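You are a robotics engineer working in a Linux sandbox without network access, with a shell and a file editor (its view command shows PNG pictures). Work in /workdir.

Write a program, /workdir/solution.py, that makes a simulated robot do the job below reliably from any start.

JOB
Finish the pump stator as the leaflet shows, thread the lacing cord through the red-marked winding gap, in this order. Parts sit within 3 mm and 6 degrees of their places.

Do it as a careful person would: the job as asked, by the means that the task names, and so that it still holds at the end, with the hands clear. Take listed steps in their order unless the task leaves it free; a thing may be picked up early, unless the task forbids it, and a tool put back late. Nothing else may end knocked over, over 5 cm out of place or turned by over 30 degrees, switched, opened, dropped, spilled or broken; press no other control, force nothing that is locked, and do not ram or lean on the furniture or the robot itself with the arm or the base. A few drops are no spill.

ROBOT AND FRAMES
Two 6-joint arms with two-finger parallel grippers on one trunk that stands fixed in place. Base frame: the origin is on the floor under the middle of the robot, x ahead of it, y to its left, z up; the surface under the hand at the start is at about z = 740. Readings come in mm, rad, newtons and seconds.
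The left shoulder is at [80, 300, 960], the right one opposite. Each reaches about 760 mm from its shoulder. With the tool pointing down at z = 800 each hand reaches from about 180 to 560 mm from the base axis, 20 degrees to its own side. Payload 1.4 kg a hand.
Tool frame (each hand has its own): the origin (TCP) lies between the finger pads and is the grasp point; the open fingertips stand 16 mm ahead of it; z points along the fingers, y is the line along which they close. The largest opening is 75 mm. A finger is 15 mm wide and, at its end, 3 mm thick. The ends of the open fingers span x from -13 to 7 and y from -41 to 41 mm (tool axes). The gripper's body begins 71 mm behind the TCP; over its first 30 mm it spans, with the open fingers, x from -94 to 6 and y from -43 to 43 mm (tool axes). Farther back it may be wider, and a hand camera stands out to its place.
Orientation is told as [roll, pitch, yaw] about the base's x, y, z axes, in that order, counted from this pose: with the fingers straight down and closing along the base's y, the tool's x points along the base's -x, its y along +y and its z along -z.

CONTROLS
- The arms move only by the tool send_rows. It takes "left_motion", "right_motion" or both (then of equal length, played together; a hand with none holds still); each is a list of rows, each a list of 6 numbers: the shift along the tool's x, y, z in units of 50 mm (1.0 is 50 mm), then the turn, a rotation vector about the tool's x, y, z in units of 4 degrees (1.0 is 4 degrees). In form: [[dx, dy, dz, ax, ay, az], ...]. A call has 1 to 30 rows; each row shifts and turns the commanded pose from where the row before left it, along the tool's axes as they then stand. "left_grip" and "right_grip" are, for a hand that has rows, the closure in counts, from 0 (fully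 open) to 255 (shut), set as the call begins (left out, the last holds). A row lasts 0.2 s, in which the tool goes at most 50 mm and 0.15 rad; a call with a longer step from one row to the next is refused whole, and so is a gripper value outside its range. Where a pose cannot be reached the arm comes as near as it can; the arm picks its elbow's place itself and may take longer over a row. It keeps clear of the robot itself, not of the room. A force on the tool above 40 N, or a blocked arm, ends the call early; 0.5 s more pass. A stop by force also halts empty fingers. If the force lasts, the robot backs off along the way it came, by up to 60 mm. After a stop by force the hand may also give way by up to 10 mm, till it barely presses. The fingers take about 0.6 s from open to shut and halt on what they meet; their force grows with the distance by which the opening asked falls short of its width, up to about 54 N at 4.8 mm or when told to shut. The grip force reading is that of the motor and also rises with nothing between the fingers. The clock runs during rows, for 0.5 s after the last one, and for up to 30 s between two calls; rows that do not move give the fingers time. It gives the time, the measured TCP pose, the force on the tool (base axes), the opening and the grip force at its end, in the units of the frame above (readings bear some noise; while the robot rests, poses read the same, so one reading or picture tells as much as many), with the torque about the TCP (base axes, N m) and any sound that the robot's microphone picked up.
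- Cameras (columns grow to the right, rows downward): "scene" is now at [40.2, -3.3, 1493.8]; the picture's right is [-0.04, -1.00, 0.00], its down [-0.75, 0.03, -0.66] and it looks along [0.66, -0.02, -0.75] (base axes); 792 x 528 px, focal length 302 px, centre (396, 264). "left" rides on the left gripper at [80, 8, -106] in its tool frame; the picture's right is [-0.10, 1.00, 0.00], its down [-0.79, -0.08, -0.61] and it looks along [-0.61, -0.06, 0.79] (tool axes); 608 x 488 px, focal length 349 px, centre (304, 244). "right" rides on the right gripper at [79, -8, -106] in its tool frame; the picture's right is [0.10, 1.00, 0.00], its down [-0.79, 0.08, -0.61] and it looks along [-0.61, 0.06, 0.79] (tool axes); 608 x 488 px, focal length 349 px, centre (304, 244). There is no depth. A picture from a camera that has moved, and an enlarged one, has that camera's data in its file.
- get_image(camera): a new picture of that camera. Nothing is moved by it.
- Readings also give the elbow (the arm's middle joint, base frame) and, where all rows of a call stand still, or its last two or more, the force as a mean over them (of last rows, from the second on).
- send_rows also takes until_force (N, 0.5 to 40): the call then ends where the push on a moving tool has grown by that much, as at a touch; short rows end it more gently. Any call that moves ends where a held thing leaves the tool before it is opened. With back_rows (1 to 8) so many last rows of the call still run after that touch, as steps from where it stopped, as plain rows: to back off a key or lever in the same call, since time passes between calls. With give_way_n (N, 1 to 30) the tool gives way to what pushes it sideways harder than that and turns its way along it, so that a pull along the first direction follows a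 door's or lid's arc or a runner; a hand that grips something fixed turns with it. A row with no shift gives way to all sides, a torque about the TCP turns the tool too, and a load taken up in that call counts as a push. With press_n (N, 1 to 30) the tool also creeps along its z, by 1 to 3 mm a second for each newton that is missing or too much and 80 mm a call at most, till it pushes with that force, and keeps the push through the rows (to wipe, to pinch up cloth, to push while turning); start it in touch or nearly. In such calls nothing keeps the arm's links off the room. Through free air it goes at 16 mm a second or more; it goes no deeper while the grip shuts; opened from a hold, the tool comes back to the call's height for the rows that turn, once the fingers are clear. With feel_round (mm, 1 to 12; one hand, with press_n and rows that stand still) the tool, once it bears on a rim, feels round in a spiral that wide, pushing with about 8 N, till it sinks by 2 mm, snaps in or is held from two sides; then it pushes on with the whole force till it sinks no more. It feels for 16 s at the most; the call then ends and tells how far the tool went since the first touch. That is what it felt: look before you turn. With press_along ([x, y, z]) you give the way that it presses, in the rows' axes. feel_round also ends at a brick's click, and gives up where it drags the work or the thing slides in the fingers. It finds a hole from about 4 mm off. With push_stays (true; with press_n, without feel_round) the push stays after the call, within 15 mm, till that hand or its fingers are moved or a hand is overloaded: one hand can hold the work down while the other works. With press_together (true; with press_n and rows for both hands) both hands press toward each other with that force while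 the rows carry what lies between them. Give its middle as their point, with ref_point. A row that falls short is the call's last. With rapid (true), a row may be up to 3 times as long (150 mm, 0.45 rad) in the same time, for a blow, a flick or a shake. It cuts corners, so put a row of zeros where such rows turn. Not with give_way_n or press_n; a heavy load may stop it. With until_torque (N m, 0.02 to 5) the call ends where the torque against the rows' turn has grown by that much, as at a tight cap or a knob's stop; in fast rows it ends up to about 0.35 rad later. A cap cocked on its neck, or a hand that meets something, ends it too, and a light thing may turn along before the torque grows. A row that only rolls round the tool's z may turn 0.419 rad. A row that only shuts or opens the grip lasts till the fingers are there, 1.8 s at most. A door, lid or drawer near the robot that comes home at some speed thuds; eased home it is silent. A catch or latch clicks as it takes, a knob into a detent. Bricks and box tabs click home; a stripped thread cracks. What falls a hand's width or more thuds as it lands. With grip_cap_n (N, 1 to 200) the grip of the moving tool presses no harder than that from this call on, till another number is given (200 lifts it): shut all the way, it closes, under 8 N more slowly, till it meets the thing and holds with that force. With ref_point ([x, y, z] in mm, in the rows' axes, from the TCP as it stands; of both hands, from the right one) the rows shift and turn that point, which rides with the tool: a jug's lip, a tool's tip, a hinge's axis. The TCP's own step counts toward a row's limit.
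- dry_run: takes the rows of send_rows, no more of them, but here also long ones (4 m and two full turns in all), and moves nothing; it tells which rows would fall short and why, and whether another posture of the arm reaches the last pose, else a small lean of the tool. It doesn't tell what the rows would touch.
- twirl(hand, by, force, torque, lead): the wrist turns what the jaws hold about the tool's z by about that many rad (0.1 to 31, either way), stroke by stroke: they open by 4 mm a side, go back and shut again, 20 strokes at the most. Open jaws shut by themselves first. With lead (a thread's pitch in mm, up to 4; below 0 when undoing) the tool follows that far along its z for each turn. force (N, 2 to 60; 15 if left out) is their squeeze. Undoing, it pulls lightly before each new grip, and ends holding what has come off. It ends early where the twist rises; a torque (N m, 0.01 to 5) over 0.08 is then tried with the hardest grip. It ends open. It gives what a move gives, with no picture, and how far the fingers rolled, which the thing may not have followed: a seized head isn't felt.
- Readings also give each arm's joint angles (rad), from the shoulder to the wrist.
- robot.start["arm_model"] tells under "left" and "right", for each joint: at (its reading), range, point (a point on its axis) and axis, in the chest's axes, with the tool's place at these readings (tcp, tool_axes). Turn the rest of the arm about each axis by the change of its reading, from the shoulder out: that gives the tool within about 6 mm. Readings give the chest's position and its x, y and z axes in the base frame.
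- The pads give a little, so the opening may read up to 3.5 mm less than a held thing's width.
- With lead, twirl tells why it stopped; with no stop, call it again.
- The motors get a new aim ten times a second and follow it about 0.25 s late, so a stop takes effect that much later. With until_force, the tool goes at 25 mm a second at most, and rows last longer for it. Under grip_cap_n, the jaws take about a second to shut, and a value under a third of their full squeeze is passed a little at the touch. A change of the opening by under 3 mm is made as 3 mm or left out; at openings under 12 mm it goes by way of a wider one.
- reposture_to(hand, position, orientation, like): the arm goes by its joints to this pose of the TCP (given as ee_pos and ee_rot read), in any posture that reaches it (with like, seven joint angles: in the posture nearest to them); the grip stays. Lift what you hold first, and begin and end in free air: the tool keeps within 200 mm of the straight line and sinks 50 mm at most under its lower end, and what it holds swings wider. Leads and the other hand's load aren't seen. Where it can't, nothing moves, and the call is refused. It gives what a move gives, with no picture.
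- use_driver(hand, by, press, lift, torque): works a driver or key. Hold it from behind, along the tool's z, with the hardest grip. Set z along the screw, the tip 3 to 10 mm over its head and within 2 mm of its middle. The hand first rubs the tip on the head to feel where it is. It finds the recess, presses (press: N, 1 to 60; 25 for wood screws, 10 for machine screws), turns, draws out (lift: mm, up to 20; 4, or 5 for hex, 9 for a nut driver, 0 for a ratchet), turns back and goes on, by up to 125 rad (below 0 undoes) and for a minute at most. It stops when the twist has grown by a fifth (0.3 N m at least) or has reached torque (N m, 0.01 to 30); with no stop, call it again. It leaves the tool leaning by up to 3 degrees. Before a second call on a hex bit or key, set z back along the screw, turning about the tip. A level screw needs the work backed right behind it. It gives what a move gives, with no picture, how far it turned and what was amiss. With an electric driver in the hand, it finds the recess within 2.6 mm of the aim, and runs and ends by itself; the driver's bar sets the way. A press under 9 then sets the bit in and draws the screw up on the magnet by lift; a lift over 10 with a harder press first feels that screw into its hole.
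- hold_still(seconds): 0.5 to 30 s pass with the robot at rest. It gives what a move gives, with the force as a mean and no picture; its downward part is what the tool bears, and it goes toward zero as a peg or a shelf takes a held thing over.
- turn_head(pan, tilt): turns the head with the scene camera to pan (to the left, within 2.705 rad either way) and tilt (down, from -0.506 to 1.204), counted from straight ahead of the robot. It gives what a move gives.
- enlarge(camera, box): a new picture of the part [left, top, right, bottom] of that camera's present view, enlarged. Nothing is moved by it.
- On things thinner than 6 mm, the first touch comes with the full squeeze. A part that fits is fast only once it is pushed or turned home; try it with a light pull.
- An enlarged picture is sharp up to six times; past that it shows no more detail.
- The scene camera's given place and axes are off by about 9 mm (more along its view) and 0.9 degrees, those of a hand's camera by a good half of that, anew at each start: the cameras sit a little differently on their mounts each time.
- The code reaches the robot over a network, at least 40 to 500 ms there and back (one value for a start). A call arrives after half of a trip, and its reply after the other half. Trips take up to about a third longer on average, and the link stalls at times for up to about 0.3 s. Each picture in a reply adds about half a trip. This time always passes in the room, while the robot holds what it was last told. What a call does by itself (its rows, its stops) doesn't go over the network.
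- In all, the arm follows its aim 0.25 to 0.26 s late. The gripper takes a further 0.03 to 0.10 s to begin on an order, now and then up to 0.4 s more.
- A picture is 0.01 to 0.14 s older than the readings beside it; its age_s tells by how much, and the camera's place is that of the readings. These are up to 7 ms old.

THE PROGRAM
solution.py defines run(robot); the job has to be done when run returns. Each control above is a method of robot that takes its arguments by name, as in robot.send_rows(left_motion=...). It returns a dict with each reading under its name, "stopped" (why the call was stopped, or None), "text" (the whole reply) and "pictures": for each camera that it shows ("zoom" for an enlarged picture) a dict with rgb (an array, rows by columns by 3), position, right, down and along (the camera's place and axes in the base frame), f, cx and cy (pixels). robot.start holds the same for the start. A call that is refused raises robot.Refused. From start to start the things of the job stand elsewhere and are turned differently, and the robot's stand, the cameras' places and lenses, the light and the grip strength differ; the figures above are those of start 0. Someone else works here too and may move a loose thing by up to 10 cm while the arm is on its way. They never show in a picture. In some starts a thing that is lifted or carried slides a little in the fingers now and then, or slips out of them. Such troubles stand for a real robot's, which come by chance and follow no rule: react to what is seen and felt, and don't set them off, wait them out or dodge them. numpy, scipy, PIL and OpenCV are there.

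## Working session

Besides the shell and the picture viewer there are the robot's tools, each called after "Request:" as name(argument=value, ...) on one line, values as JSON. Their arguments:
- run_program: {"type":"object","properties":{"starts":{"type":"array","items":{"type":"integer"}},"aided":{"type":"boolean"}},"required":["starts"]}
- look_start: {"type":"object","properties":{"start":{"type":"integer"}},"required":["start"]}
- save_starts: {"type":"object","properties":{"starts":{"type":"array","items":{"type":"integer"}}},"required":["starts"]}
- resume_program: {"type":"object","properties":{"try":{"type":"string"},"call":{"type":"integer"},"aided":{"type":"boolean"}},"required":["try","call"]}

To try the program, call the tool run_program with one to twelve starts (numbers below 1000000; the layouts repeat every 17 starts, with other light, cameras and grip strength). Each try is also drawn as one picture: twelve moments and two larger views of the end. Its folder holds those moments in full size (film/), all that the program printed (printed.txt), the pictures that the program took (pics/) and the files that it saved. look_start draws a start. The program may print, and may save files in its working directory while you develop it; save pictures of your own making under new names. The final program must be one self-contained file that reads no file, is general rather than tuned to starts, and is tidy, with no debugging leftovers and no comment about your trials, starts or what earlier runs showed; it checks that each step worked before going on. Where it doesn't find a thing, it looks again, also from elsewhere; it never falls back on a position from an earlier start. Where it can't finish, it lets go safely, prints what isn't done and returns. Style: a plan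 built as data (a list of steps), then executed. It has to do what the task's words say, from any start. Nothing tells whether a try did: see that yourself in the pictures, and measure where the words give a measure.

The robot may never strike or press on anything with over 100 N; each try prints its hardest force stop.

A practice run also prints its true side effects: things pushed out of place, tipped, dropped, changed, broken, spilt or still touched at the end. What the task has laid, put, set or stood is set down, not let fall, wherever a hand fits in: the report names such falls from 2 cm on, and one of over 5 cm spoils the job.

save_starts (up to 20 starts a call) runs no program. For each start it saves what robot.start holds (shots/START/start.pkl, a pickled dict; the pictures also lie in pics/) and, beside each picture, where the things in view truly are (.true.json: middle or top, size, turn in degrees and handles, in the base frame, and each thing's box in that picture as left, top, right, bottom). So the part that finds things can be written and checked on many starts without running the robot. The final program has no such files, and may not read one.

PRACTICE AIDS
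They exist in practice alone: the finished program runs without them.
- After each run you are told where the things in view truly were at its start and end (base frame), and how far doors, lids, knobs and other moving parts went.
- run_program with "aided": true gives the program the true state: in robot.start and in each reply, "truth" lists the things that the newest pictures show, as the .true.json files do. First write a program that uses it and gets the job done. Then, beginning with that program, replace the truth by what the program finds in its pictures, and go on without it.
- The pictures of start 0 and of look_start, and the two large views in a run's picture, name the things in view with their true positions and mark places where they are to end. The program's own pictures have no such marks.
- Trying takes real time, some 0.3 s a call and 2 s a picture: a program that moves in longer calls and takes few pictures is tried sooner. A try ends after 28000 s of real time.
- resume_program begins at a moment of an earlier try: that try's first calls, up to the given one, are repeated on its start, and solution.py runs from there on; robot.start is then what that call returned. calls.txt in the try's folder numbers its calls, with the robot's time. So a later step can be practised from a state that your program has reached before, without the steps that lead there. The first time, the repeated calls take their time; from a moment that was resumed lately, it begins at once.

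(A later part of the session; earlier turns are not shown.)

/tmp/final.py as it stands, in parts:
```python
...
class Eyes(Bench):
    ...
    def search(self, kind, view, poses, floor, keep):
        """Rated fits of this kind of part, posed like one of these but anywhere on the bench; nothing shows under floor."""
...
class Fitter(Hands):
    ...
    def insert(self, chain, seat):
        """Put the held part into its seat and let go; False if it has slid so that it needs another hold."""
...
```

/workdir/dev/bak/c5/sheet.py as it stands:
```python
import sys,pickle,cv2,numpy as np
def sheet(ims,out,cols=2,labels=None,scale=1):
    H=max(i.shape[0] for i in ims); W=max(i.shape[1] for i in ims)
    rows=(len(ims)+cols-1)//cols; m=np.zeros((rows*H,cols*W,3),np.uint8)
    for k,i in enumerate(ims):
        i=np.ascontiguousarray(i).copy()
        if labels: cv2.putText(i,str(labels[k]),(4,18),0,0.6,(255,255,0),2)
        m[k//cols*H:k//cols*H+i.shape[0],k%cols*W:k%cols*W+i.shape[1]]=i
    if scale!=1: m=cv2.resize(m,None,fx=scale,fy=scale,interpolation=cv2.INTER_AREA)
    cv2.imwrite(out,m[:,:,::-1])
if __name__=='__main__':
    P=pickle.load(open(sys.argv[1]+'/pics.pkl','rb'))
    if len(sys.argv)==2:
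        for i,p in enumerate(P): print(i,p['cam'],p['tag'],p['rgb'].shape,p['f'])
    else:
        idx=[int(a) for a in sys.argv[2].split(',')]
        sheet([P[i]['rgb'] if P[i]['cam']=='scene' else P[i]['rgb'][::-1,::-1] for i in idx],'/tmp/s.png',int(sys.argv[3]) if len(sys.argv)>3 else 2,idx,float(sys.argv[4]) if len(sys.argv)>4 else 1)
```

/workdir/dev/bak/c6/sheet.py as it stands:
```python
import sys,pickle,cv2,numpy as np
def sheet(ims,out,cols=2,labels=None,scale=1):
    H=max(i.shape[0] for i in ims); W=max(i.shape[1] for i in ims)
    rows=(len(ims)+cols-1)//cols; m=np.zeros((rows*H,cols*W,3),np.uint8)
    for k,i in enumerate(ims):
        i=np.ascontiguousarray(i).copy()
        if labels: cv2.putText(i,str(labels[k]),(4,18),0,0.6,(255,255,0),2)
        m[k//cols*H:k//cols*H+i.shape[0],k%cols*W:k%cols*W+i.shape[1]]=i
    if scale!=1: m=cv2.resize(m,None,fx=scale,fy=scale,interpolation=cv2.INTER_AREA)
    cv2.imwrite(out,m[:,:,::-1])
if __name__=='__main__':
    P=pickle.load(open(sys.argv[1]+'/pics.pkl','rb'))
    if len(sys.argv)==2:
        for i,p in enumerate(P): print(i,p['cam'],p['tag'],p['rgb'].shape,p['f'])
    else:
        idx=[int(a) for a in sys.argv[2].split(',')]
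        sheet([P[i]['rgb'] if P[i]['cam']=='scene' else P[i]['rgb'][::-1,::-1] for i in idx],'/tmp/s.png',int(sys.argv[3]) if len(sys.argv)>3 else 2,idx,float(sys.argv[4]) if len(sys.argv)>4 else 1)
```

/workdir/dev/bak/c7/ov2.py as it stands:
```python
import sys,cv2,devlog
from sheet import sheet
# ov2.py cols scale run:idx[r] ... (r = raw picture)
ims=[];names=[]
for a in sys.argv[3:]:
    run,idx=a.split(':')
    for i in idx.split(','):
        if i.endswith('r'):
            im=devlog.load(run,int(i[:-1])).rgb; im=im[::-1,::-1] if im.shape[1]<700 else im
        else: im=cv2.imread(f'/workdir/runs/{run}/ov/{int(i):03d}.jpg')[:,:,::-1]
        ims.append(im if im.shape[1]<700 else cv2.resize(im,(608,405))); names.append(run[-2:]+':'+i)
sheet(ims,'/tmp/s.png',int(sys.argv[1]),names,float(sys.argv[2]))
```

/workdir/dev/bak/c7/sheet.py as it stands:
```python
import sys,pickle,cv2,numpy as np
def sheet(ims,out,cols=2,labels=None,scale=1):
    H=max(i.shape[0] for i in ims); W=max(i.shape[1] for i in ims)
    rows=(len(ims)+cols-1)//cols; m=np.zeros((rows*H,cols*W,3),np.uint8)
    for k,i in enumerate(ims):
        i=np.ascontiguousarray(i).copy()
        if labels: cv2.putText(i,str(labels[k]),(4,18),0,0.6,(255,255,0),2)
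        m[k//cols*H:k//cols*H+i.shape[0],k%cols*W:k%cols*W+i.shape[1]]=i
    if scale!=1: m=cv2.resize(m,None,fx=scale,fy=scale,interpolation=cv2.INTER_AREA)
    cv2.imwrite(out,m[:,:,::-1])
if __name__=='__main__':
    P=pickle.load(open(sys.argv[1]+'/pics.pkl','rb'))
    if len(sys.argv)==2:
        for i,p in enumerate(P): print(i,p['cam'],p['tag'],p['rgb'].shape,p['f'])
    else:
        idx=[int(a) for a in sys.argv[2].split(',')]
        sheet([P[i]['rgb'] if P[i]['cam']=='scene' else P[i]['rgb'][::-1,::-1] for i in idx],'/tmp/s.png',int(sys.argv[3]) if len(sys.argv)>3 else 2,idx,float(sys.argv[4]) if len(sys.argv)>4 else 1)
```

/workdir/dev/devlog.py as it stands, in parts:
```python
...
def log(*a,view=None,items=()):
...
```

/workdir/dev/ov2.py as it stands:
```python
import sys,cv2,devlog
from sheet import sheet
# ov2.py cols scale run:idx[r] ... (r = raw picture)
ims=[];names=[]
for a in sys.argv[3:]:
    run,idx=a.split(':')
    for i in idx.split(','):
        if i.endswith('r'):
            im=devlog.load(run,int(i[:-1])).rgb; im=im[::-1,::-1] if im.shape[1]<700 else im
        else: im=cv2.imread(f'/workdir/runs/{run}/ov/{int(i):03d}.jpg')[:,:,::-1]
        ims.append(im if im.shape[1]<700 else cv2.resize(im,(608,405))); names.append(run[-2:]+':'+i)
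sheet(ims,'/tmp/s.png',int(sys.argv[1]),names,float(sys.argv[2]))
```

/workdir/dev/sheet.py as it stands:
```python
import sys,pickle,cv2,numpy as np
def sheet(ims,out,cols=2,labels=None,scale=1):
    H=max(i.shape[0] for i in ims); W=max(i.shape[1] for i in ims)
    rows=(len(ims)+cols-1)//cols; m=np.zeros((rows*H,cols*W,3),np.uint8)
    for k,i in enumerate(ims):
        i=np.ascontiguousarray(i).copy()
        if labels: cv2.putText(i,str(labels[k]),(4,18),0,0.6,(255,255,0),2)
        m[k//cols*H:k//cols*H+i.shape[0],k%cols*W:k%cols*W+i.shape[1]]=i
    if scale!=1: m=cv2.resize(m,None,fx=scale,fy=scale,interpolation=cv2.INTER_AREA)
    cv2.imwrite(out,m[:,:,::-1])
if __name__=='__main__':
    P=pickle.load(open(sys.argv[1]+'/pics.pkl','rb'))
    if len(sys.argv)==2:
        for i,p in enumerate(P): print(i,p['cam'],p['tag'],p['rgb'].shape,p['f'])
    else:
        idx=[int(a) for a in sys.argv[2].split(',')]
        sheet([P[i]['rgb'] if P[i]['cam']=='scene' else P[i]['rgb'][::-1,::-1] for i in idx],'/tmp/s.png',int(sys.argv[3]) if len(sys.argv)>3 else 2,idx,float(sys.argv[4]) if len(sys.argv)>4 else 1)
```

View /tmp/s.png

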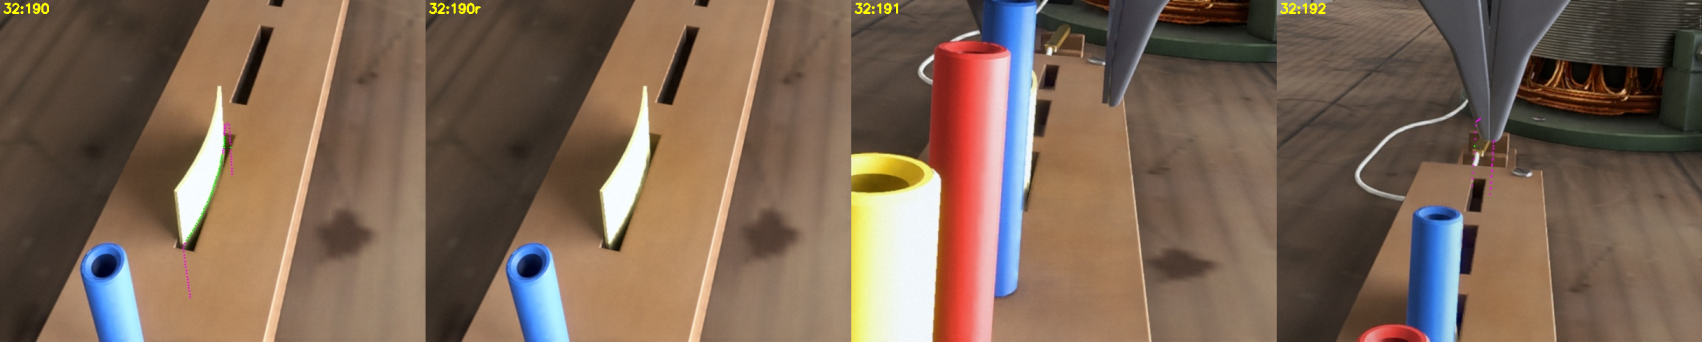

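```bash
cd /workdir/dev; ./lg 028_start133 "===== 12" 700 150 | grep -v " stator \| route \|CHECKP\|vantage\|  wide" | head -75 | cut -c7-
```

```text
c425 t812 ===== 12 phase separator at -22.5 degrees cpu 124 MB 136 
c425 t812 chain 55.14 [('right', 56), ('left', 83), ('right', 15)] 0.00 
c427 t824 look right phase separator 0.95 84 [-7.42  5.   -1.86 -0.09  0.57 -0.1 ] [1.32 1.4  1.73] [ov203]
c431 t832 look right phase separator 0.97 70 [ 1.71 -0.5  -1.14 -0.39  0.18 -0.29] [0.34 1.71 0.54] [ov204]
c436 t842 closed 0.40 [ 0.65 -0.59  1.04 -0.06  0.47 -0.04] [-1.   -0.35  0.12] 
c438 t844 held phase separator 0.58 68 [-0.34  0.21 -0.38  0.32  0.68  1.17] [ov205]
c438 t844 chain 54.30 [('right', 144), ('left', 83), ('right', 15)] 0.00 
c440 t854 held phase separator 0.63 74 [-0.24  0.27 -0.3   0.38  0.68  1.38] [ov206]
c442 t860 look left phase separator 1.00 117 [-2.64 -2.8   4.66 -2.28  0.44  0.43] [0.14 0.77 0.85] [ov207]
c446 t869 look left phase separator 0.89 76 [-0.62 -0.74 -4.64  0.18 -0.46  0.12] [0.61 0.96 0.25] [ov208]
c450 t876 closed 0.40 [-0.15 -1.24  0.19  0.07  0.27  0.06] [-0.25  0.08  1.02] 
c453 t880 held phase separator 0.77 79 [-0.04 -0.79 -0.29  1.62 -1.27 -0.28] [ov209]
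c453 t880 chain 28.54 [('left', 144), ('right', 15)] 0.00 
c456 t896 held phase separator 0.78 82 [-0.15 -0.7  -0.14  1.53 -1.14  0.09] [ov210]
c458 t901 look right phase separator 0.88 92 [-4.81  4.71  4.7   3.5  -0.65  0.25] [1.03 3.42 1.22] [ov211]
c461 t907 look right phase separator 0.97 38 [ 1.88  3.49 -1.19 -0.28  0.36  0.51] [0.49 1.38 1.44] [ov212]
c464 t913 closed 0.70 [-0.5   0.3   0.03 -0.1  -0.23  0.06] [ 0.83  0.63 -0.17] 
c467 t917 held phase separator 0.41 38 [-0.39 -0.31  0.13 -0.31  0.51  0.1 ] [ov213]
c467 t917 chain 0.00 [('right', 144)] 0.00 
c473 t930 held phase separator 0.09 8 [ 0.02 -0.1   0.18 -0.09 -0.01 -0.02] [ov217]
c473 t930 watched 0.95 106 [-0.06 -0.76 -0.13  0.31 -0.19  0.05] [ov218]
c479 t941 held phase separator 0.16 15 [-0.5  -0.36  0.11 -0.2   0.44 -0.26] [ov221]
c479 t941 watched 0.95 104 [-0.33 -0.08  0.2   0.47  0.25 -0.46] [ov222]
c484 t948 held phase separator 0.52 48 [ 1.26  0.37 -0.02  0.24 -1.2  -0.4 ] [ov225]
c484 t948 watched 0.92 101 [-0.69 -1.66 -0.07 -0.16  0.19 -0.58] [ov226]
c484 t948 AT 3.02 [ 1.91 -1.78  0.  ] 
c487 t952 held phase separator 0.48 41 [ 1.62  0.39  0.15  0.28 -1.62 -0.42] [ov229]
c487 t952 watched 0.75 40 [-0.72 -1.65 -0.43 -1.11  0.46 -0.26] [ov230]
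c487 t952 AT -0.32 [ 0.16 -0.82  0.  ] 
c494 t962 held phase separator 0.06 5 [-0.1   0.29 -0.58  0.27  0.03 -0.07] [ov233]
c494 t962 watched 0.94 51 [-0.13  0.24  0.54  0.36  0.08 -0.24] [ov234]
c494 t962 ENTRY False -0.09 [0.78 3.21 0.  ] 
c499 t970 held phase separator 0.57 54 [ 2.15  0.35  0.41  0.29 -2.2  -0.51] [ov238]
c499 t970 watched 0.70 78 [-0.16 -0.57 -1.08  0.92 -0.39 -0.28] [ov239]
c505 t981 held phase separator 0.68 62 [ 2.06  0.11  0.69  0.07 -1.99 -0.57] [ov242]
c505 t981 watched 0.68 76 [-0.21 -0.37 -1.07  0.91 -0.17 -0.14] [ov243]
c509 t987 held phase separator 0.59 55 [ 2.11  0.27  0.59  0.25 -2.07 -0.6 ] [ov246]
c509 t987 watched 0.75 84 [-0.7  -1.52 -1.58 -1.87  0.82 -0.29] [ov247]
c509 t987 AT 3.63 [-1.23 -1.13  0.  ] 
c512 t991 held phase separator 0.52 47 [ 1.92  0.18  0.66  0.13 -1.92 -0.25] [ov250]
c512 t991 watched 0.67 74 [-0.27 -0.87 -1.1   1.03 -0.42 -0.35] [ov251]
c512 t991 AT 7.06 [0.34 0.25 0.  ] 
c522 t1006 held phase separator 0.57 50 [ 0.76  0.11  0.23  0.09 -0.62 -0.27] [ov254]
c522 t1006 watched 0.80 40 [-0.26 -0.51  0.34 -1.07  0.56 -0.03] [ov255]
c522 t1006 ENTRY False -0.70 [3.25 0.4  0.  ] 
c525 t1011 held phase separator 0.60 60 [ 0.54  0.    0.29  0.02 -0.56 -0.19] [ov258]
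c525 t1011 watched 0.75 83 [-0.32 -0.67 -0.88 -0.13  0.2  -0.08] [ov259]
c527 t1011 held phase separator 0.62 62 [ 0.62  0.02  0.28  0.03 -0.69 -0.19] [ov262]
c527 t1011 watched 0.68 75 [-0.37 -0.74 -0.7  -0.6   0.37 -0.1 ] [ov263]
c533 t1022 held phase separator 0.60 60 [ 0.55  0.13  0.07  0.12 -0.43 -0.35] [ov266]
c533 t1022 watched 0.67 74 [-0.15 -0.17 -0.37 -0.09  0.18 -0.18] [ov267]
c533 t1022 AT 5.39 [0.3  0.13 0.  ] 
c542 t1035 held phase separator 0.39 34 [ 1.23  0.08  0.43  0.03 -1.21  0.01] [ov270]
c542 t1035 watched 0.70 35 [-0.2  -0.51  0.28 -0.92  0.44 -0.28] [ov271]
c542 t1035 ENTRY False -0.70 [2.84 0.02 0.  ] 
c547 t1044 held phase separator 0.73 74 [ 1.66  0.39 -0.04  0.37 -1.74 -0.48] [ov275]
c547 t1044 watched 0.77 85 [ 0.22  1.23 -0.9  -0.46  0.37  0.6 ] [ov276]
c549 t1044 held phase separator 0.50 50 [ 1.67  0.12  0.24  0.04 -1.68 -0.23] [ov279]
c549 t1044 watched 0.76 84 [ 0.19  1.04 -1.34  0.41 -0.03  0.39] [ov280]
c556 t1058 held phase separator 0.62 50 [ 1.42  0.05  0.64  0.05 -1.28 -0.19] [ov283]
c556 t1058 watched 0.69 75 [ 0.15  1.46 -1.64  1.11 -0.3   0.45] [ov284]
c556 t1058 AT 4.01 [-0.79  0.82  0.  ] 
c559 t1063 held phase separator 0.53 42 [ 1.39  0.11  0.48  0.09 -1.31 -0.21] [ov287]
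c559 t1063 watched 0.77 84 [ 0.07  0.78 -1.23  0.56 -0.13  0.43] [ov288]
c559 t1063 AT 4.11 [-0.75  0.35  0.  ] 
c569 t1076 held phase separator 0.51 41 [ 0.76  0.12  0.19  0.13 -0.66 -0.27] [ov291]
c569 t1076 watched 0.75 36 [ 0.48  1.32  0.57  1.25 -0.55  0.24] [ov292]
c569 t1076 ENTRY False -1.71 [1.41 1.51 0.  ] 
c572 t1082 held phase separator 0.21 22 [-1.   -0.13 -0.38 -0.09  0.99  0.17] [ov295]
c572 t1082 watched 0.79 88 [-0.69  0.12 -0.68 -1.59  1.17  0.99] [ov296]
c574 t1082 held phase separator 0.20 16 [ 0.16 -0.17  0.29 -0.19 -0.1   0.04] [ov299]
c574 t1082 watched 0.80 87 [-0.36 -0.22  0.15  0.62  0.16  0.48] [ov300]
c578 t1090 held phase separator 0.09 9 [ 0.06  0.07 -0.09  0.05 -0.06  0.04] [ov303]
c578 t1090 watched 0.82 88 [-0.53 -1.32 -0.18  0.31  0.17  0.22] [ov304]
c578 t1090 AT 5.42 [ 0.38 -3.52  0.  ] 
```

```bash
cd /workdir/dev; ./py ov2.py 4 0.7 028_start133:218,225,226,230,233,234,254,255
```

```text
(no output)
```

View /tmp/s.png

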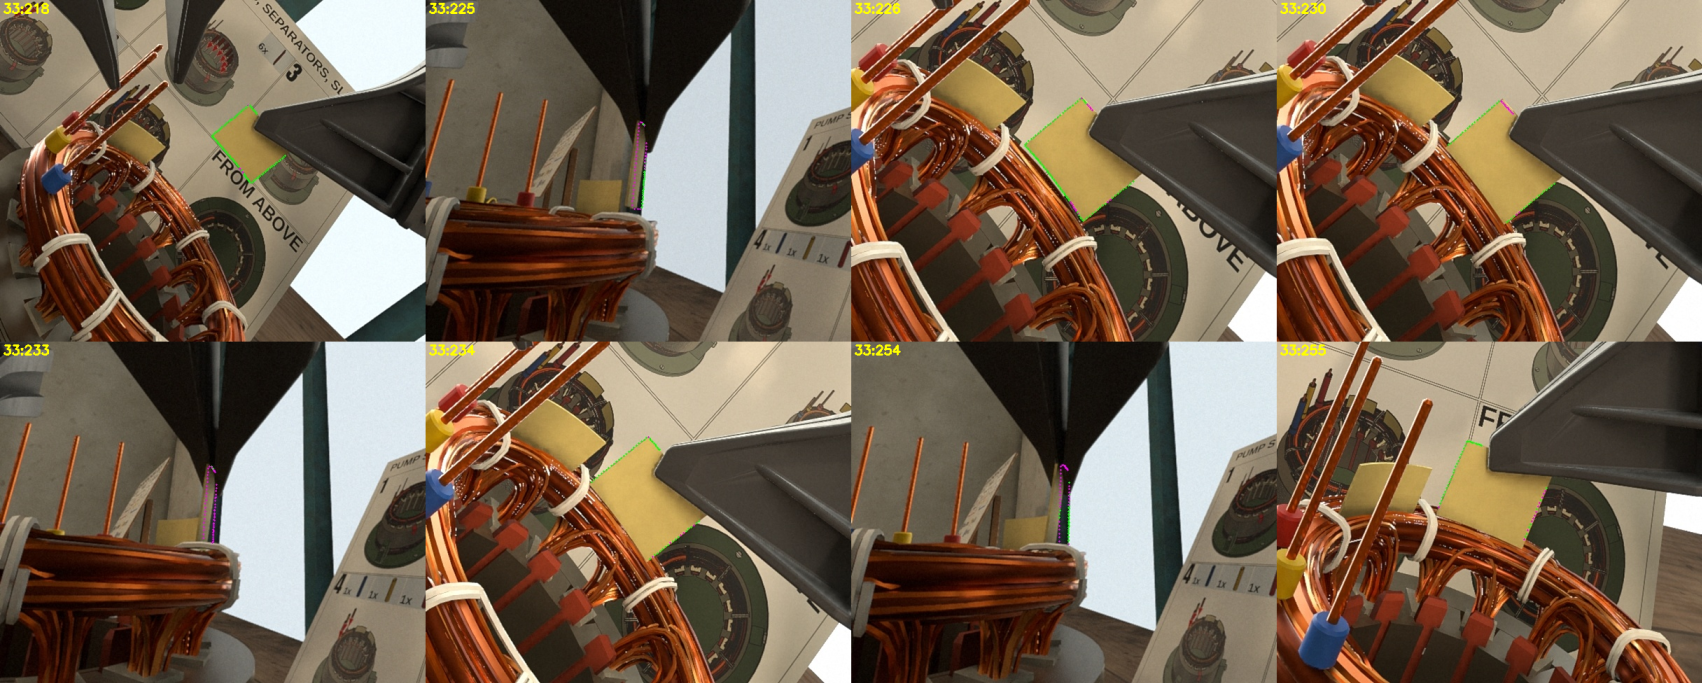

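```bash
cd /workdir/dev; awk '/ c479 /,/ c494 .*ENTRY/' ../runs/028_start133/log.txt | cut -c7-170 | head -40; echo; awk '/ c509 /,/ c522 .*ENTRY/' ../runs/028_start133/log.txt | grep "lead\|stator" | cut -c7-170 | head -24
```

```text
c479 t941 stator left 0.78 221 [ 0.05  0.11 -0.02  0.12  0.03  0.06] [ov220]
c479 t941 held phase separator 0.16 15 [-0.5  -0.36  0.11 -0.2   0.44 -0.26] [ov221]
c479 t941 watched 0.95 104 [-0.33 -0.08  0.2   0.47  0.25 -0.46] [ov222]
c479 t941   lead 7.82 [0.1  0.16 0.  ] lag [-0.2  -0.03 -2.71] [-0.79  0.29  0.73] 
c480 t945   lead 6.53 [-1.12  0.6   0.  ] lag [-1.34  0.52 -4.41] [1.42 0.19 0.56] 
c481 t947   lead 2.64 [-0.32  0.52  0.  ] lag [-1.29  0.76 -3.53] [2.13 0.54 0.84] 
c482 t948   lead -0.35 [ 0.42 -0.33  0.  ] lag [-0.76  0.26 -3.04] [-2.14 -0.84  0.81] 
c483 t948 stator right 0.88 191 [-0.93  0.79  0.17 -0.01  0.04  0.07] [ov223]
c484 t948 stator left 0.77 224 [ 0.07 -0.03 -0.04 -0.   -0.03 -0.  ] [ov224]
c484 t948 held phase separator 0.52 48 [ 1.26  0.37 -0.02  0.24 -1.2  -0.4 ] [ov225]
c484 t948 watched 0.92 101 [-0.69 -1.66 -0.07 -0.16  0.19 -0.58] [ov226]
c484 t948 AT 3.02 [ 1.91 -1.78  0.  ] 
c486 t952 stator right 0.90 177 [ 0.06  0.02  0.1  -0.04  0.01 -0.04] [ov227]
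c487 t952 stator left 0.77 229 [-0.07  0.03  0.04  0.02 -0.   -0.01] [ov228]
c487 t952 held phase separator 0.48 41 [ 1.62  0.39  0.15  0.28 -1.62 -0.42] [ov229]
c487 t952 watched 0.75 40 [-0.72 -1.65 -0.43 -1.11  0.46 -0.26] [ov230]
c487 t952 AT -0.32 [ 0.16 -0.82  0.  ] 
c487 t952 CHECKPOINT 487 mouth 
c487 t952   lead 7.68 [-0.17  0.83  0.  ] lag [-0.49  0.26  1.91] [ 3.21  0.71 -0.13] 
c488 t956   lead 8.49 [-0.81 -0.1   0.  ] lag [-0.92 -0.21 -1.85] [-5.72 -1.26  0.6 ] 
c489 t958   lead 7.33 [-1.5  -0.81  0.  ] lag [-1.77 -0.98 -3.64] [0.45 0.07 1.19] 
c490 t959   lead 7.35 [-2.42 -0.96  0.  ] lag [-3.14 -1.46 -6.56] [2.85 0.96 1.2 ] 
c491 t960   lead 7.00 [-1.14 -0.44  0.  ] lag [-3.5  -1.53 -9.17] [-4.81 -0.82  1.13] 
c492 t962   lead 7.73 [-0.75 -2.27  0.  ] lag [ -3.67  -3.46 -12.85] [0.09 0.16 2.49] 
c493 t962 stator right 0.58 107 [-0.13 -0.94  0.14  0.   -0.22  0.24] [ov231]
c494 t962 stator left 0.77 225 [-0.02  0.03 -0.01  0.02  0.01  0.01] [ov232]
c494 t962 held phase separator 0.06 5 [-0.1   0.29 -0.58  0.27  0.03 -0.07] [ov233]
c494 t962 watched 0.94 51 [-0.13  0.24  0.54  0.36  0.08 -0.24] [ov234]
c494 t962 ENTRY False -0.09 [0.78 3.21 0.  ] 

c509 t987 stator left 0.79 245 [ 0.1  -0.06 -0.05 -0.01  0.01 -0.02] [ov245]
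c511 t991 stator right 0.90 186 [-0.32  0.33 -0.31  0.03 -0.01  0.15] [ov248]
c512 t991 stator left 0.79 241 [-0.   -0.   -0.02 -0.02 -0.    0.01] [ov249]
c512 t991   lead 15.06 [-0.34 -0.25  0.  ] lag [-0.07 -0.24 -1.72] [-3.33 -0.82 -0.28] 
c513 t996   lead 12.65 [-0.28  0.06  0.  ] lag [-0.28 -0.12 -2.33] [-3.85 -0.86  0.64] 
c514 t997   lead 12.66 [-1.31 -0.61  0.  ] lag [-1.23 -0.67 -5.29] [ 0.43 -0.06  1.3 ] 
c515 t999   lead 7.96 [ 0.61 -0.16  0.  ] lag [-0.2  -0.59 -3.61] [1.41 0.31 0.51] 
c516 t1000   lead 6.17 [-0.89  0.22  0.  ] lag [-1.23 -0.3  -4.79] [-4.08 -1.09  1.43] 
c517 t1001   lead 6.08 [-1.59 -0.25  0.  ] lag [-2.25 -0.55 -7.67] [-3.02 -0.6   1.38] 
c518 t1003   lead 6.09 [-1.47 -0.75  0.  ] lag [ -2.84  -1.07 -10.58] [-1.66 -0.22  1.45] 
c519 t1004   lead 5.99 [-1.37 -1.    0.  ] lag [ -3.51  -1.7  -13.39] [ 0.67 -0.04  2.05] 
c520 t1006   lead 5.91 [-1.79 -0.84  0.  ] lag [ -4.62  -2.09 -16.28] [2.62 0.75 2.88] 
c521 t1006 stator right 0.58 104 [-1.   -0.59 -1.04  0.02 -0.23  0.34] [ov252]
c522 t1006 stator left 0.80 253 [-0.03  0.04  0.01  0.02 -0.01  0.  ] [ov253]
```

```bash
cd /workdir/dev; cat devlog.py; grep -n "ENTRY\|TROUBLE\|SEATED\|chain\|RELEASE\|TRUTH\|truth" ../runs/028_start133/log.txt | awk -F: '$1>500 && $1<1500' | cut -c1-190 | sed -n 1,60p
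```

```text
"""development logging: log() prints to log.txt and keeps overlays"""
import builtins,time,os,pickle,cv2,numpy as np
import vision
np.set_printoptions(precision=2,suppress=True,linewidth=200)
T0=time.time(); N=[0]; STATE={'calls':0}
def fmt(a):
    if isinstance(a,(float,np.floating)): return f'{a:.2f}'
    if isinstance(a,np.ndarray) and a.shape==(6,) and STATE.get('deg',True): return str(np.r_[a[:3],np.degrees(a[3:])])
    return str(a).replace('np.float64','').replace('np.float32','').replace('array','')
def overlay(view,items):
    im=view.rgb.copy()
    for shape,T in items:
        e=vision.seen_edges(shape,T,view)
        if len(e)==0: continue
        e=vision.moved(T,e); px,n,_=vision.image_edges(view,e); off,st=vision.seek_edges(view,e,2.5)
        for p,o,s in zip(px,off,st):
            cv2.circle(im,(int(round(p[0])),int(round(p[1]))),1,(0,255,0) if s>0.2 and abs(o)<1.2 else (255,0,255),-1)
    return im[::-1,::-1] if view.size[0]<700 else im
def log(*a,view=None,items=()):
    tag=''
    if view is not None and not STATE.get('offline'):
        os.makedirs('ov',exist_ok=True); N[0]+=1; tag=f'[ov{N[0]}]'
        cv2.imwrite(f'ov/{N[0]:03d}.jpg',overlay(view,items)[:,:,::-1])
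        pickle.dump(dict(png=cv2.imencode('.png',view.rgb)[1],f=view.f,centre=view.centre,T=view.T,items=[(type(s).__name__,T) for s,T in items]),open(f'ov/{N[0]:03d}.pkl','wb'))
    line=f"{time.time()-T0:5.0f} c{STATE.get('calls',0)} t{STATE.get('time',0):.0f} "+' '.join(fmt(x) for x in a)+' '+tag
    if STATE.get('offline'): print(line)
    else:
        with open('log.txt','a') as f: f.write(line+'\n')
builtins.log=log
class Spy:
    """counts calls, keeps the truth"""
    def __init__(s,robot):
        s.r=robot; s.start=robot.start; s.Refused=robot.Refused; s.truth=robot.start.get('truth')
        log('wall clock',time.time())
    def __getattr__(s,name):
        def call(**k):
            if time.time()-T0>STATE.get('limit',1e9) or os.path.exists('STOP') or os.path.exists('/workdir/dev/STOP'): raise RuntimeError('time limit')
            r=getattr(s.r,name)(**k); STATE['calls']=STATE.get('calls',0)+1
            if 'time' in r: STATE['time']=r['time']
            if r.get('truth'): s.truth=STATE['truth']=r['truth']
            if r.get('stopped'): log('STOPPED',r['stopped'])
            snd=[l for l in r.get('text','').split('\n') if 'sound' in l or 'heard' in l or 'short' in l]
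            if snd: log('TEXT',snd)
            return r
        return call
import copy
def checkpoint(b,tag=''):
    """save the program's state beside the number of calls made"""
    if STATE.get('offline'): return
    holders=[b]+b.arms; robot=b.robot
    for h in holders: h.robot=None
    try:
        os.makedirs('cp',exist_ok=True); pickle.dump(b,open(f"cp/{STATE['calls']}.pkl",'wb'))
    finally:
        for h in holders: h.robot=robot
    log('CHECKPOINT',STATE['calls'],tag)
builtins.checkpoint=checkpoint
def restore(robot,run,call,cls=None):
    b=pickle.load(open(f'/workdir/runs/{run}/cp/{call}.pkl','rb')); STATE['calls']=call
    if cls: b.__class__=cls
    for h in [b]+b.arms: h.robot=robot
    for a in b.arms:
        if not hasattr(a,'untrimmed'): a.untrimmed=None
        if not hasattr(a,'expected'): a.expected=a.in_hand
    if isinstance(b.racks,list):
        import shapes; r=b.racks; b.racks={shapes.Sleeve:r[:3],shapes.Separator:r[3:6]+r[12:],shapes.Wedge:r[6:12]}
    for p in b.parts: p.__dict__={**type(p)(p.T).__dict__,**p.__dict__}
    return b
def load(run,k):
    d=pickle.load(open(f'/workdir/runs/{run}/ov/{k:03d}.pkl','rb'))
    rgb=cv2.imdecode(d['png'],1); T=d['T']
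    v=vision.View(dict(rgb=rgb,f=d['f'],cx=d['centre'][0]+.5,cy=d['centre'][1]+.5,right=T[:3,0],down=T[:3,1],along=T[:3,2],position=T[:3,3]))
    v.items=d['items']; return v

LAY=[(600,50),(550,50),(550,0),(600,0),(550,100),(500,150),(550,-50),(600,-50)]
SOF={0:0,1:1,4:1,5:1,9:1,13:1,15:1,2:2,3:3,8:3,14:3,6:4,12:4,7:5,16:5,10:6,11:7}
def log_truth(name):
    if STATE.get('offline'): return
    S=np.r_[LAY[SOF[int(os.getcwd().split('start')[-1].split('_')[0])%17]],840]-5
    out=[]
    for t in STATE.get('truth',[]) if isinstance(STATE.get('truth',[]),list) else STATE['truth']['things']:
        kind=t['name'].split()[-1]
        if kind in('wedge','separator','sleeve','bodkin') and (name=='ALL' or kind==name.split()[-1]):
            c=np.array(t['centre'])-S; r=np.hypot(*c[:2])
            if r<100: out.append(f"{t['name'][:1]}{kind[:2]} a{np.degrees(np.arctan2(c[1],c[0])):.1f} r{r:.1f} z{c[2]:.0f} t{t['tilt']} y{t['yaw']:.0f}")
            elif kind=='bodkin' or t['tilt']>8: out.append(f"{t['name']} {c} t{t['tilt']} y{t['yaw']:.0f}")
    log('TRUTH',' | '.join(out))
builtins.log_truth=log_truth
524: 1151 c344 t675 ENTRY False 1.84 [0.1  0.22 0.  ] 
561: 1226 c367 t710 ENTRY False 0.38 [ 5.83 -1.62  0.  ] 
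605: 1310 c395 t749 ENTRY True -5.84 [ 2.64 -1.07  0.  ] 
618: 1334 c403 t760 RELEASE ((5.960851524432524), ([ 2.99, -0.56,  0.  ])) 
622: 1351 c407 t767 SEATED 0.71 98 [-0.78 -0.91 -0.22 -0.15 11.1  -1.37] 
625: 1351 c407 t767 TRUTH pse a21.1 r61.1 z33 t10 y-69 
647: 1423 c425 t812 SEATED 0.84 70 [-1.79 -0.46  0.11  1.22  3.94 -0.94] 
649: 1423 c425 t812 TRUTH pse a20.9 r58.9 z33 t0 y-69 
652: 1430 c425 t812 chain 55.14 [('right', 56), ('left', 83), ('right', 15)] 0.00 
667: 1473 c438 t844 chain 54.30 [('right', 144), ('left', 83), ('right', 15)] 0.00 
684: 1546 c453 t880 chain 28.54 [('left', 144), ('right', 15)] 0.00 
700: 1613 c467 t917 chain 0.00 [('right', 144)] 0.00 
744: 1730 c494 t962 ENTRY False -0.09 [0.78 3.21 0.  ] 
791: 1831 c522 t1006 ENTRY False -0.70 [3.25 0.4  0.  ] 
827: 1896 c542 t1035 ENTRY False -0.70 [2.84 0.02 0.  ] 
871: 1994 c569 t1076 ENTRY False -1.71 [1.41 1.51 0.  ] 
915: 2082 c594 t1112 ENTRY False -1.04 [2.47 0.93 0.  ] 
959: 2167 c619 t1152 ENTRY False -2.83 [2.19 0.65 0.  ] 
960: 2174 c621 t1157 TROUBLE the phase separator would not go in Traceback (most recent call last):
968:    elif self.insert(chain, seat):
975: 2180 c622 t1161 chain 0.01 [('right', 144)] 0.00 
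1022: 2273 c650 t1206 ENTRY False -2.91 [4.77 0.07 0.  ] 
1082: 2378 c684 t1257 ENTRY True -4.46 [1.64 1.3  0.  ] 
1094: 2402 c690 t1266 RELEASE ((8.554679025819826), ([0.07, 0.65, 0.  ])) 
1098: 2413 c694 t1273 SEATED 0.13 16 [  1.04  -0.23   0.11   0.62 -10.43  -0.24] 
1101: 2414 c694 t1273 TRUTH pse a20.9 r58.9 z33 t0 y-69 | pse a-21.8 r5.4 z-51 t90 y-127 
1105: 2420 c696 t1273 SEATED 0.11 14 [  1.07  -0.26   0.06   0.64 -10.44  -0.1 ] 
1108: 2420 c696 t1273 TRUTH pse a20.9 r58.9 z33 t0 y-69 | pse a-21.8 r5.4 z-51 t90 y-127 
1114: 2435 c700 t1285 SEATED 0.12 19 [ 1.47 -0.2   0.51  0.8   0.69 -0.1 ] 
1117: 2435 c700 t1285 TRUTH pse a20.9 r58.9 z33 t0 y-69 | pse a-21.8 r5.4 z-51 t90 y-127 
1123: 2445 c704 t1292 SEATED 0.13 21 [-1.12  0.02  0.23  0.11 10.24 -0.04] 
1126: 2445 c704 t1292 TRUTH pse a20.9 r58.9 z33 t0 y-69 | pse a-21.8 r5.4 z-51 t90 y-127 
1132: 2455 c708 t1299 SEATED 0.06 9 [ 1.43 -0.11  0.11  0.3  -9.53  0.04] 
1135: 2455 c708 t1299 TRUTH pse a20.9 r58.9 z33 t0 y-69 | pse a-21.8 r5.4 z-51 t90 y-127 
1136: 2457 c709 t1299 TROUBLE the phase separator is not where it should be Traceback (most recent call last):
1148: 2460 c709 t1299 chain 55.42 [('right', 65), ('left', 92), ('right', 23)] 0.00 
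1160: 2483 c720 t1326 chain 53.92 [('right', 144), ('left', 92), ('right', 23)] 0.00 
1176: 2537 c736 t1365 chain 28.09 [('left', 144), ('right', 23)] 0.00 
1194: 2592 c751 t1408 chain 0.16 [('right', 144)] 0.00 
1239: 2663 c778 t1452 ENTRY True -7.56 [-0.76 -0.06  0.  ] 
1248: 2673 c782 t1458 RELEASE ((1.4991547197696562), ([-0.67,  0.27,  0.  ])) 
1252: 2682 c786 t1465 SEATED 0.85 104 [-0.9   0.02  0.44  0.68  0.89 -0.6 ] 
1255: 2682 c786 t1465 TRUTH pse a20.9 r58.9 z33 t0 y-69 | pse a-23.6 r60.0 z32 t0 y-114 | pse a-21.8 r5.4 z-51 t90 y-127 
1335: 2810 c844 t1591 TROUBLE the phase separator is not where it should be Traceback (most recent call last):
1343:    chain = self.plan_for(seat)
1425: 2928 c900 t1712 TROUBLE the phase separator is not where it should be Traceback (most recent call last):
1433:    chain = self.plan_for(seat)
```

```bash
cd /workdir/dev; sed -n '1050,1095p' ../runs/028_start133/log.txt | cut -c7-150 | grep -v "stator left"
```

```text
c667 t1233 held phase separator 0.72 73 [ 1.75  0.    0.75  0.08 -1.54 -0.54] [ov367]
c667 t1233 watched 0.57 40 [-1.6  -3.64 -1.33 -2.97  1.4  -0.44] [ov368]
c667 t1233 AT 1.29 [-0.15 -1.07  0.  ] 
c669 t1238 stator right 0.88 200 [ 0.01  0.17  0.03  0.01  0.03 -0.  ] [ov369]
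c670 t1238   wide 0.70 57 [ 1.88  3.59  3.42  5.   -1.98 -1.03] 
c670 t1238 held phase separator 0.68 65 [ 1.81  0.29  0.33  0.34 -1.74 -0.55] [ov371]
c670 t1238 watched 0.47 27 [-1.66 -4.14 -1.18 -3.57  1.56 -0.  ] [ov372]
c670 t1238 AT 0.37 [-0.7  -0.84  0.  ] 
c672 t1242 stator right 0.89 194 [ 0.01 -0.08 -0.14 -0.01 -0.04  0.11] [ov373]
c673 t1242   wide 0.73 64 [ 1.86  4.59  1.36  6.68 -2.02 -1.12] 
c673 t1242 held phase separator 0.69 68 [ 1.7   0.29  0.25  0.36 -1.65 -0.65] [ov375]
c673 t1242 watched 0.54 52 [-1.25 -2.99 -0.24 -1.76  0.64 -0.28] [ov376]
c673 t1242 AT 3.89 [-0.24 -0.67  0.  ] 
c673 t1242 CHECKPOINT 673 mouth 
c673 t1242   lead 11.89 [0.24 0.67 0.  ] lag [1.33 1.07 3.21] [-1.03 -0.19 -1.1 ] 
c674 t1246   lead 12.57 [ 0.15 -0.2   0.  ] lag [ 1.46  0.57 -0.46] [ 2.15  0.09 -0.12] 
c675 t1248   lead 10.78 [ 0.07 -0.14  0.  ] lag [ 1.57  0.54 -1.65] [ 0.11 -0.21  0.63] 
c676 t1249   lead 9.50 [-0.24 -0.32  0.  ] lag [ 1.43  0.37 -3.34] [-1.73 -0.67  0.69] 
c677 t1250   lead 7.79 [-0.57 -0.31  0.  ] lag [ 0.99  0.16 -4.63] [-2.73 -0.96  1.05] 
c678 t1252   lead 6.61 [-0.73 -0.81  0.  ] lag [ 0.56 -0.52 -6.43] [1.85 0.11 0.8 ] 
c679 t1253   lead 2.89 [ 0.04 -0.32  0.  ] lag [ 0.85 -0.54 -5.73] [-1.64 -0.51  0.8 ] 
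c680 t1255   lead 2.92 [-0.09 -0.48  0.  ] lag [ 0.78 -0.82 -8.24] [-0.34 -0.89  1.89] 
c681 t1256   lead 2.64 [-0.43 -0.92  0.  ] lag [  0.55  -1.38 -10.42] [ 2.45 -0.04  2.03] 
c682 t1257   lead 2.21 [-0.39 -1.46  0.  ] lag [  0.53  -2.19 -12.41] [ 1.1  -0.11  2.26] 
c683 t1257 stator right 0.74 151 [ 0.05 -0.22 -0.62  0.02  0.11 -0.18] [ov377]
c684 t1257   wide 0.51 40 [ 1.6   0.48  5.19  1.11 -1.36 -0.48] 
c684 t1257 held phase separator 0.44 32 [ 1.59  0.05  0.56  0.11 -1.48 -0.36] [ov379]
c684 t1257 watched 0.38 15 [-0.34 -1.11  0.8   1.15 -0.5  -0.14] [ov380]
c684 t1257 ENTRY True -4.46 [1.64 1.3  0.  ] 
c684 t1257   lead 8.04 [-1.84 -1.3   0.  ] lag [  0.56  -2.19 -12.41] [ 1.1  -0.11  2.26] 
c685 t1262   lead 7.76 [-1.65 -1.56  0.  ] lag [  0.5   -2.64 -16.09] [-6.82 -1.49  2.49] 
c686 t1263   lead 7.01 [-1.88 -2.99  0.  ] lag [ -0.16  -4.09 -19.18] [-5.33 -1.31  2.37] 
c687 t1264   lead 6.59 [-1.64 -3.01  0.  ] lag [ -0.32  -4.54 -22.2 ] [ 0.48 -0.38  3.19] 
c688 t1266   lead 6.42 [-1.77 -3.53  0.  ] lag [ -0.78  -5.58 -25.27] [-3.04 -1.15  3.05] 
c688 t1266 CHECKPOINT 688 release 
c689 t1266 stator right 0.72 148 [ 0.59  0.21 -0.69 -0.03  0.01 -0.06] [ov381]
c690 t1266   wide 0.43 26 [ 1.01  3.23  1.11  2.48 -1.12  0.1 ] 
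c690 t1266 held phase separator 0.06 4 [ 0.01 -0.07  0.1  -0.06 -0.    0.  ] [ov383]
c690 t1266 watched 0.71 25 [-1.08 -2.77  1.45 -1.56  0.94 -0.01] [ov384]
c690 t1266 RELEASE ((8.554679025819826), ([0.07, 0.65, 0.  ])) 
c692 t1273 CHECKPOINT 692 placed 
```

```bash
cd /workdir/dev; ./py ov2.py 4 0.7 028_start133:371,372,375,376,379,380r,383r,384r
```

```text
(no output)
```

View /tmp/s.png

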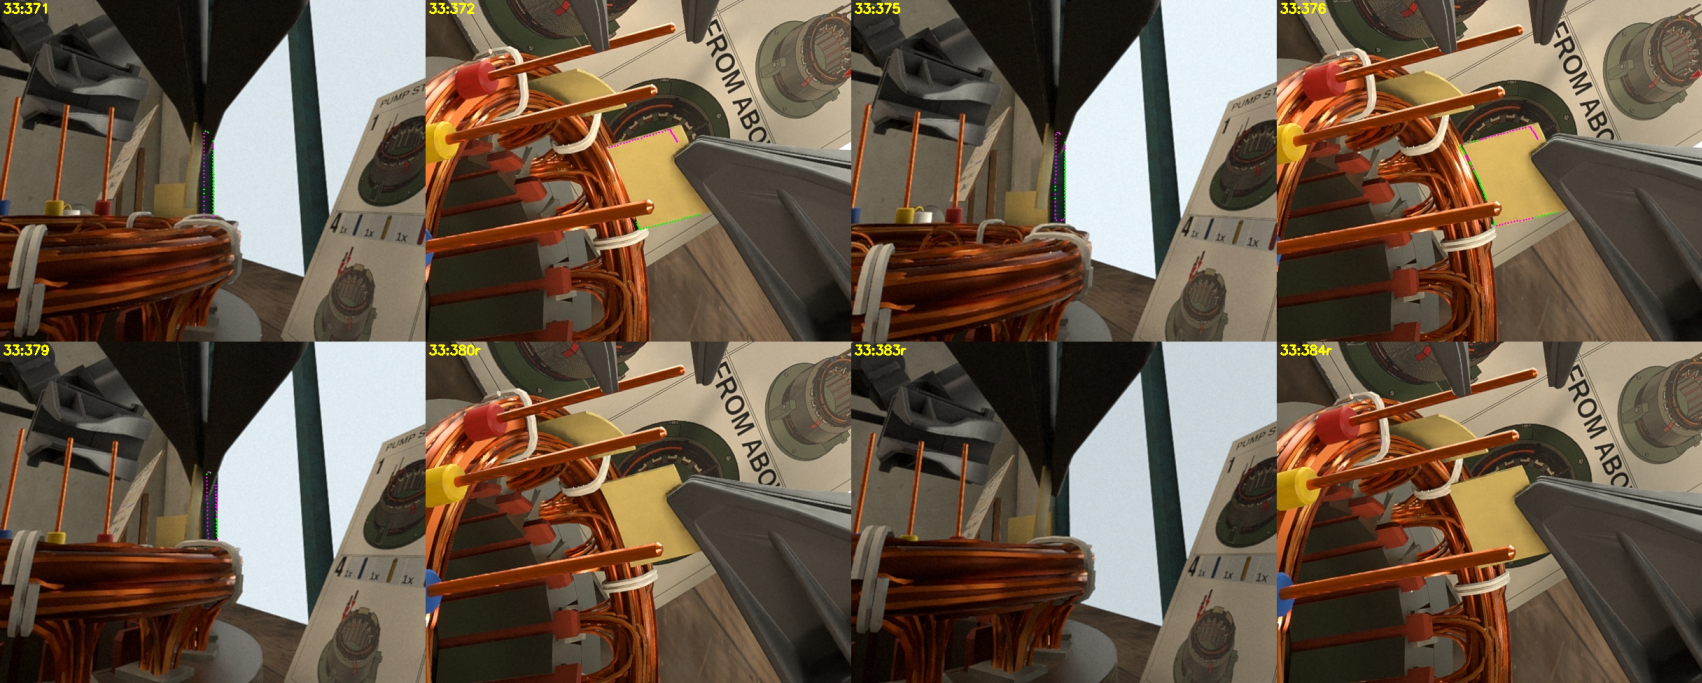

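```bash
cd /workdir/dev; cat > /tmp/sepdata.py <<'E'
import sys,glob,re,pickle,numpy as np
sys.path.insert(0,'/workdir/dev')
import devlog; from shapes import *
rows=[]
for f in sorted(glob.glob('/workdir/runs/02[2-8]*/log.txt')):
    run=f.split('/')[-2]; last=''
    for l in open(f):
        if '=====' in l: step=int(l.split()[4])
        m=re.search(r't\d+ (look \w+ phase separator|held phase separator|watched|examine \w+) ?([\d.]+)? ?(\d+)?.*\[ov(\d+)\]',l)
        if m and 11<=step<=13:
            rows.append((run,int(m[4]),m[1].split()[0],float(m[2] or -1),int(m[3] or 0),step))
print(len(rows),len({r[0] for r in rows}))
pickle.dump(rows,open('/tmp/seprows.pkl','wb'))
for kind in('look','held','watched'):
    s=np.array([r[3] for r in rows if r[2]==kind]); print(kind,len(s),np.percentile(s,[2,5,10,25,50,75]).round(2))
E
./py /tmp/sepdata.py; ./lg 028_start126 "===== 19" 200 170 | grep -v " stator \| route \|CHECKP\|vantage\|  wide" | head -40 | cut -c7-
```

```text
1354 22
look 199 [0.   0.   0.28 0.68 0.87 0.93]
held 554 [0.12 0.2  0.31 0.53 0.71 0.86]
watched 428 [0.53 0.66 0.73 0.82 0.92 0.97]
c685 t1440 ===== 19 drawing the bodkin out of the gap cpu 263 MB 147 
c685 t1440 bore 34 [(20.0), (24.999999999999996)] 11.48 
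c690 t1460 pinch [ov383]
c691 t1463 cord 2.20 
c702 t1479 pushed [ov384]
c709 t1489 SEATED 0.17 25 [  5.     2.14  -3.96  -0.02  -7.43 179.84] 
c709 t1489 examine left [ov388]
c709 t1489 examine right [ov389]
c709 t1489 TRUTH lbo a-143.1 r45.0 z11 t20 y-125 
c713 t1503 SEATED 0.28 26 [ 5.   -3.86 -3.22 -7.3  -0.    0.  ] 
c713 t1503 examine left [ov393]
c713 t1503 examine right [ov394]
c713 t1503 TRUTH lbo a-143.1 r45.0 z11 t20 y-125 
c717 t1517 SEATED 0.14 21 [  4.97   2.75  -3.97  -0.02  -8.49 179.79] 
c717 t1517 examine left [ov398]
c717 t1517 examine right [ov399]
c717 t1517 TRUTH lbo a-143.1 r45.0 z11 t20 y-125 
c721 t1532 SEATED 0.15 23 [  5.     2.08  -4.01  -0.01  -7.33 179.85] 
c721 t1532 examine left [ov403]
c721 t1532 examine right [ov404]
c721 t1532 TRUTH lbo a-143.1 r45.0 z11 t20 y-125 
c722 t1532 TROUBLE the lacing bodkin is not where it should be Traceback (most recent call last):
st: the lacing bodkin is not where it should be
5]
c725 t1556 lying lacing bodkin [] [ov406]
c727 t1562 lying lacing bodkin [((0.08), (0.4), ([ -73., -224.,  -89.]), ([-1., -0.,  0.])), ((0.07), (0.32), ([ -65., -224.,  -89.]), ([-1.  , -0.01,  0.  ]))] [ov
c729 t1567 lying lacing bodkin [((0.08), (0.34), ([-74., -36., -89.]), ([-0.98, -0.21,  0.  ])), ((0.07), (0.34), ([-80., -31., -89.]), ([-0.98, -0.2 ,  0.  ]))] [o
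c730 t1567 lying lacing bodkin [] [ov409]
c731 t1567 lying lacing bodkin [((0.18), (0.48), ([ -61., -257.,  -89.]), ([ 0., -1., -0.])), ((0.17), (0.46), ([ -61., -285.,  -89.]), ([ 0., -1.,  0.])), ((0.16),
c732 t1567 lying lacing bodkin [] [ov411]
c733 t1567 lying lacing bodkin [((0.08), (0.33), ([-306.,  104.,  -89.]), ([ 0.01, -1.  ,  0.  ])), ((0.08), (0.31), ([-306.,  131.,  -89.]), ([ 0.01, -1.  ,  0.  ]
c734 t1567 lying lacing bodkin [] [ov413]
c736 t1577 lying lacing bodkin [] [ov414]
c738 t1582 lying lacing bodkin [] [ov415]
c740 t1587 lying lacing bodkin [((0.17), (0.47), ([ -72., -327.,  -89.]), ([-0.01, -1.  , -0.  ])), ((0.15), (0.49), ([ -72., -246.,  -89.]), ([-0., -1.,  0.])), ((
c742 t1591 lying lacing bodkin [] [ov417]
c744 t1595 lying lacing bodkin [((0.07), (0.28), ([-77., -53., -89.]), ([-0.91, -0.41,  0.  ])), ((0.05), (0.2), ([-75., -54., -89.]), ([-0.88, -0.48, -0.  ]))] [ov
c746 t1599 lying lacing bodkin [((0.1), (0.44), ([ -72., -252.,  -89.]), ([-0., -1.,  0.])), ((0.1), (0.38), ([ -72., -252.,  -89.]), ([-0.02, -1.  , -0.  ])), ((0.
c749 t1609 lying lacing bodkin [((0.04), (0.2), ([ -4., 433., -89.]), ([ 0.74, -0.68, -0.  ])), ((0.04), (0.19), ([ -6., 434., -89.]), ([ 0.69, -0.72,  0.  ])), ((0
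c750 t1609 lying lacing bodkin [] [ov421]
```

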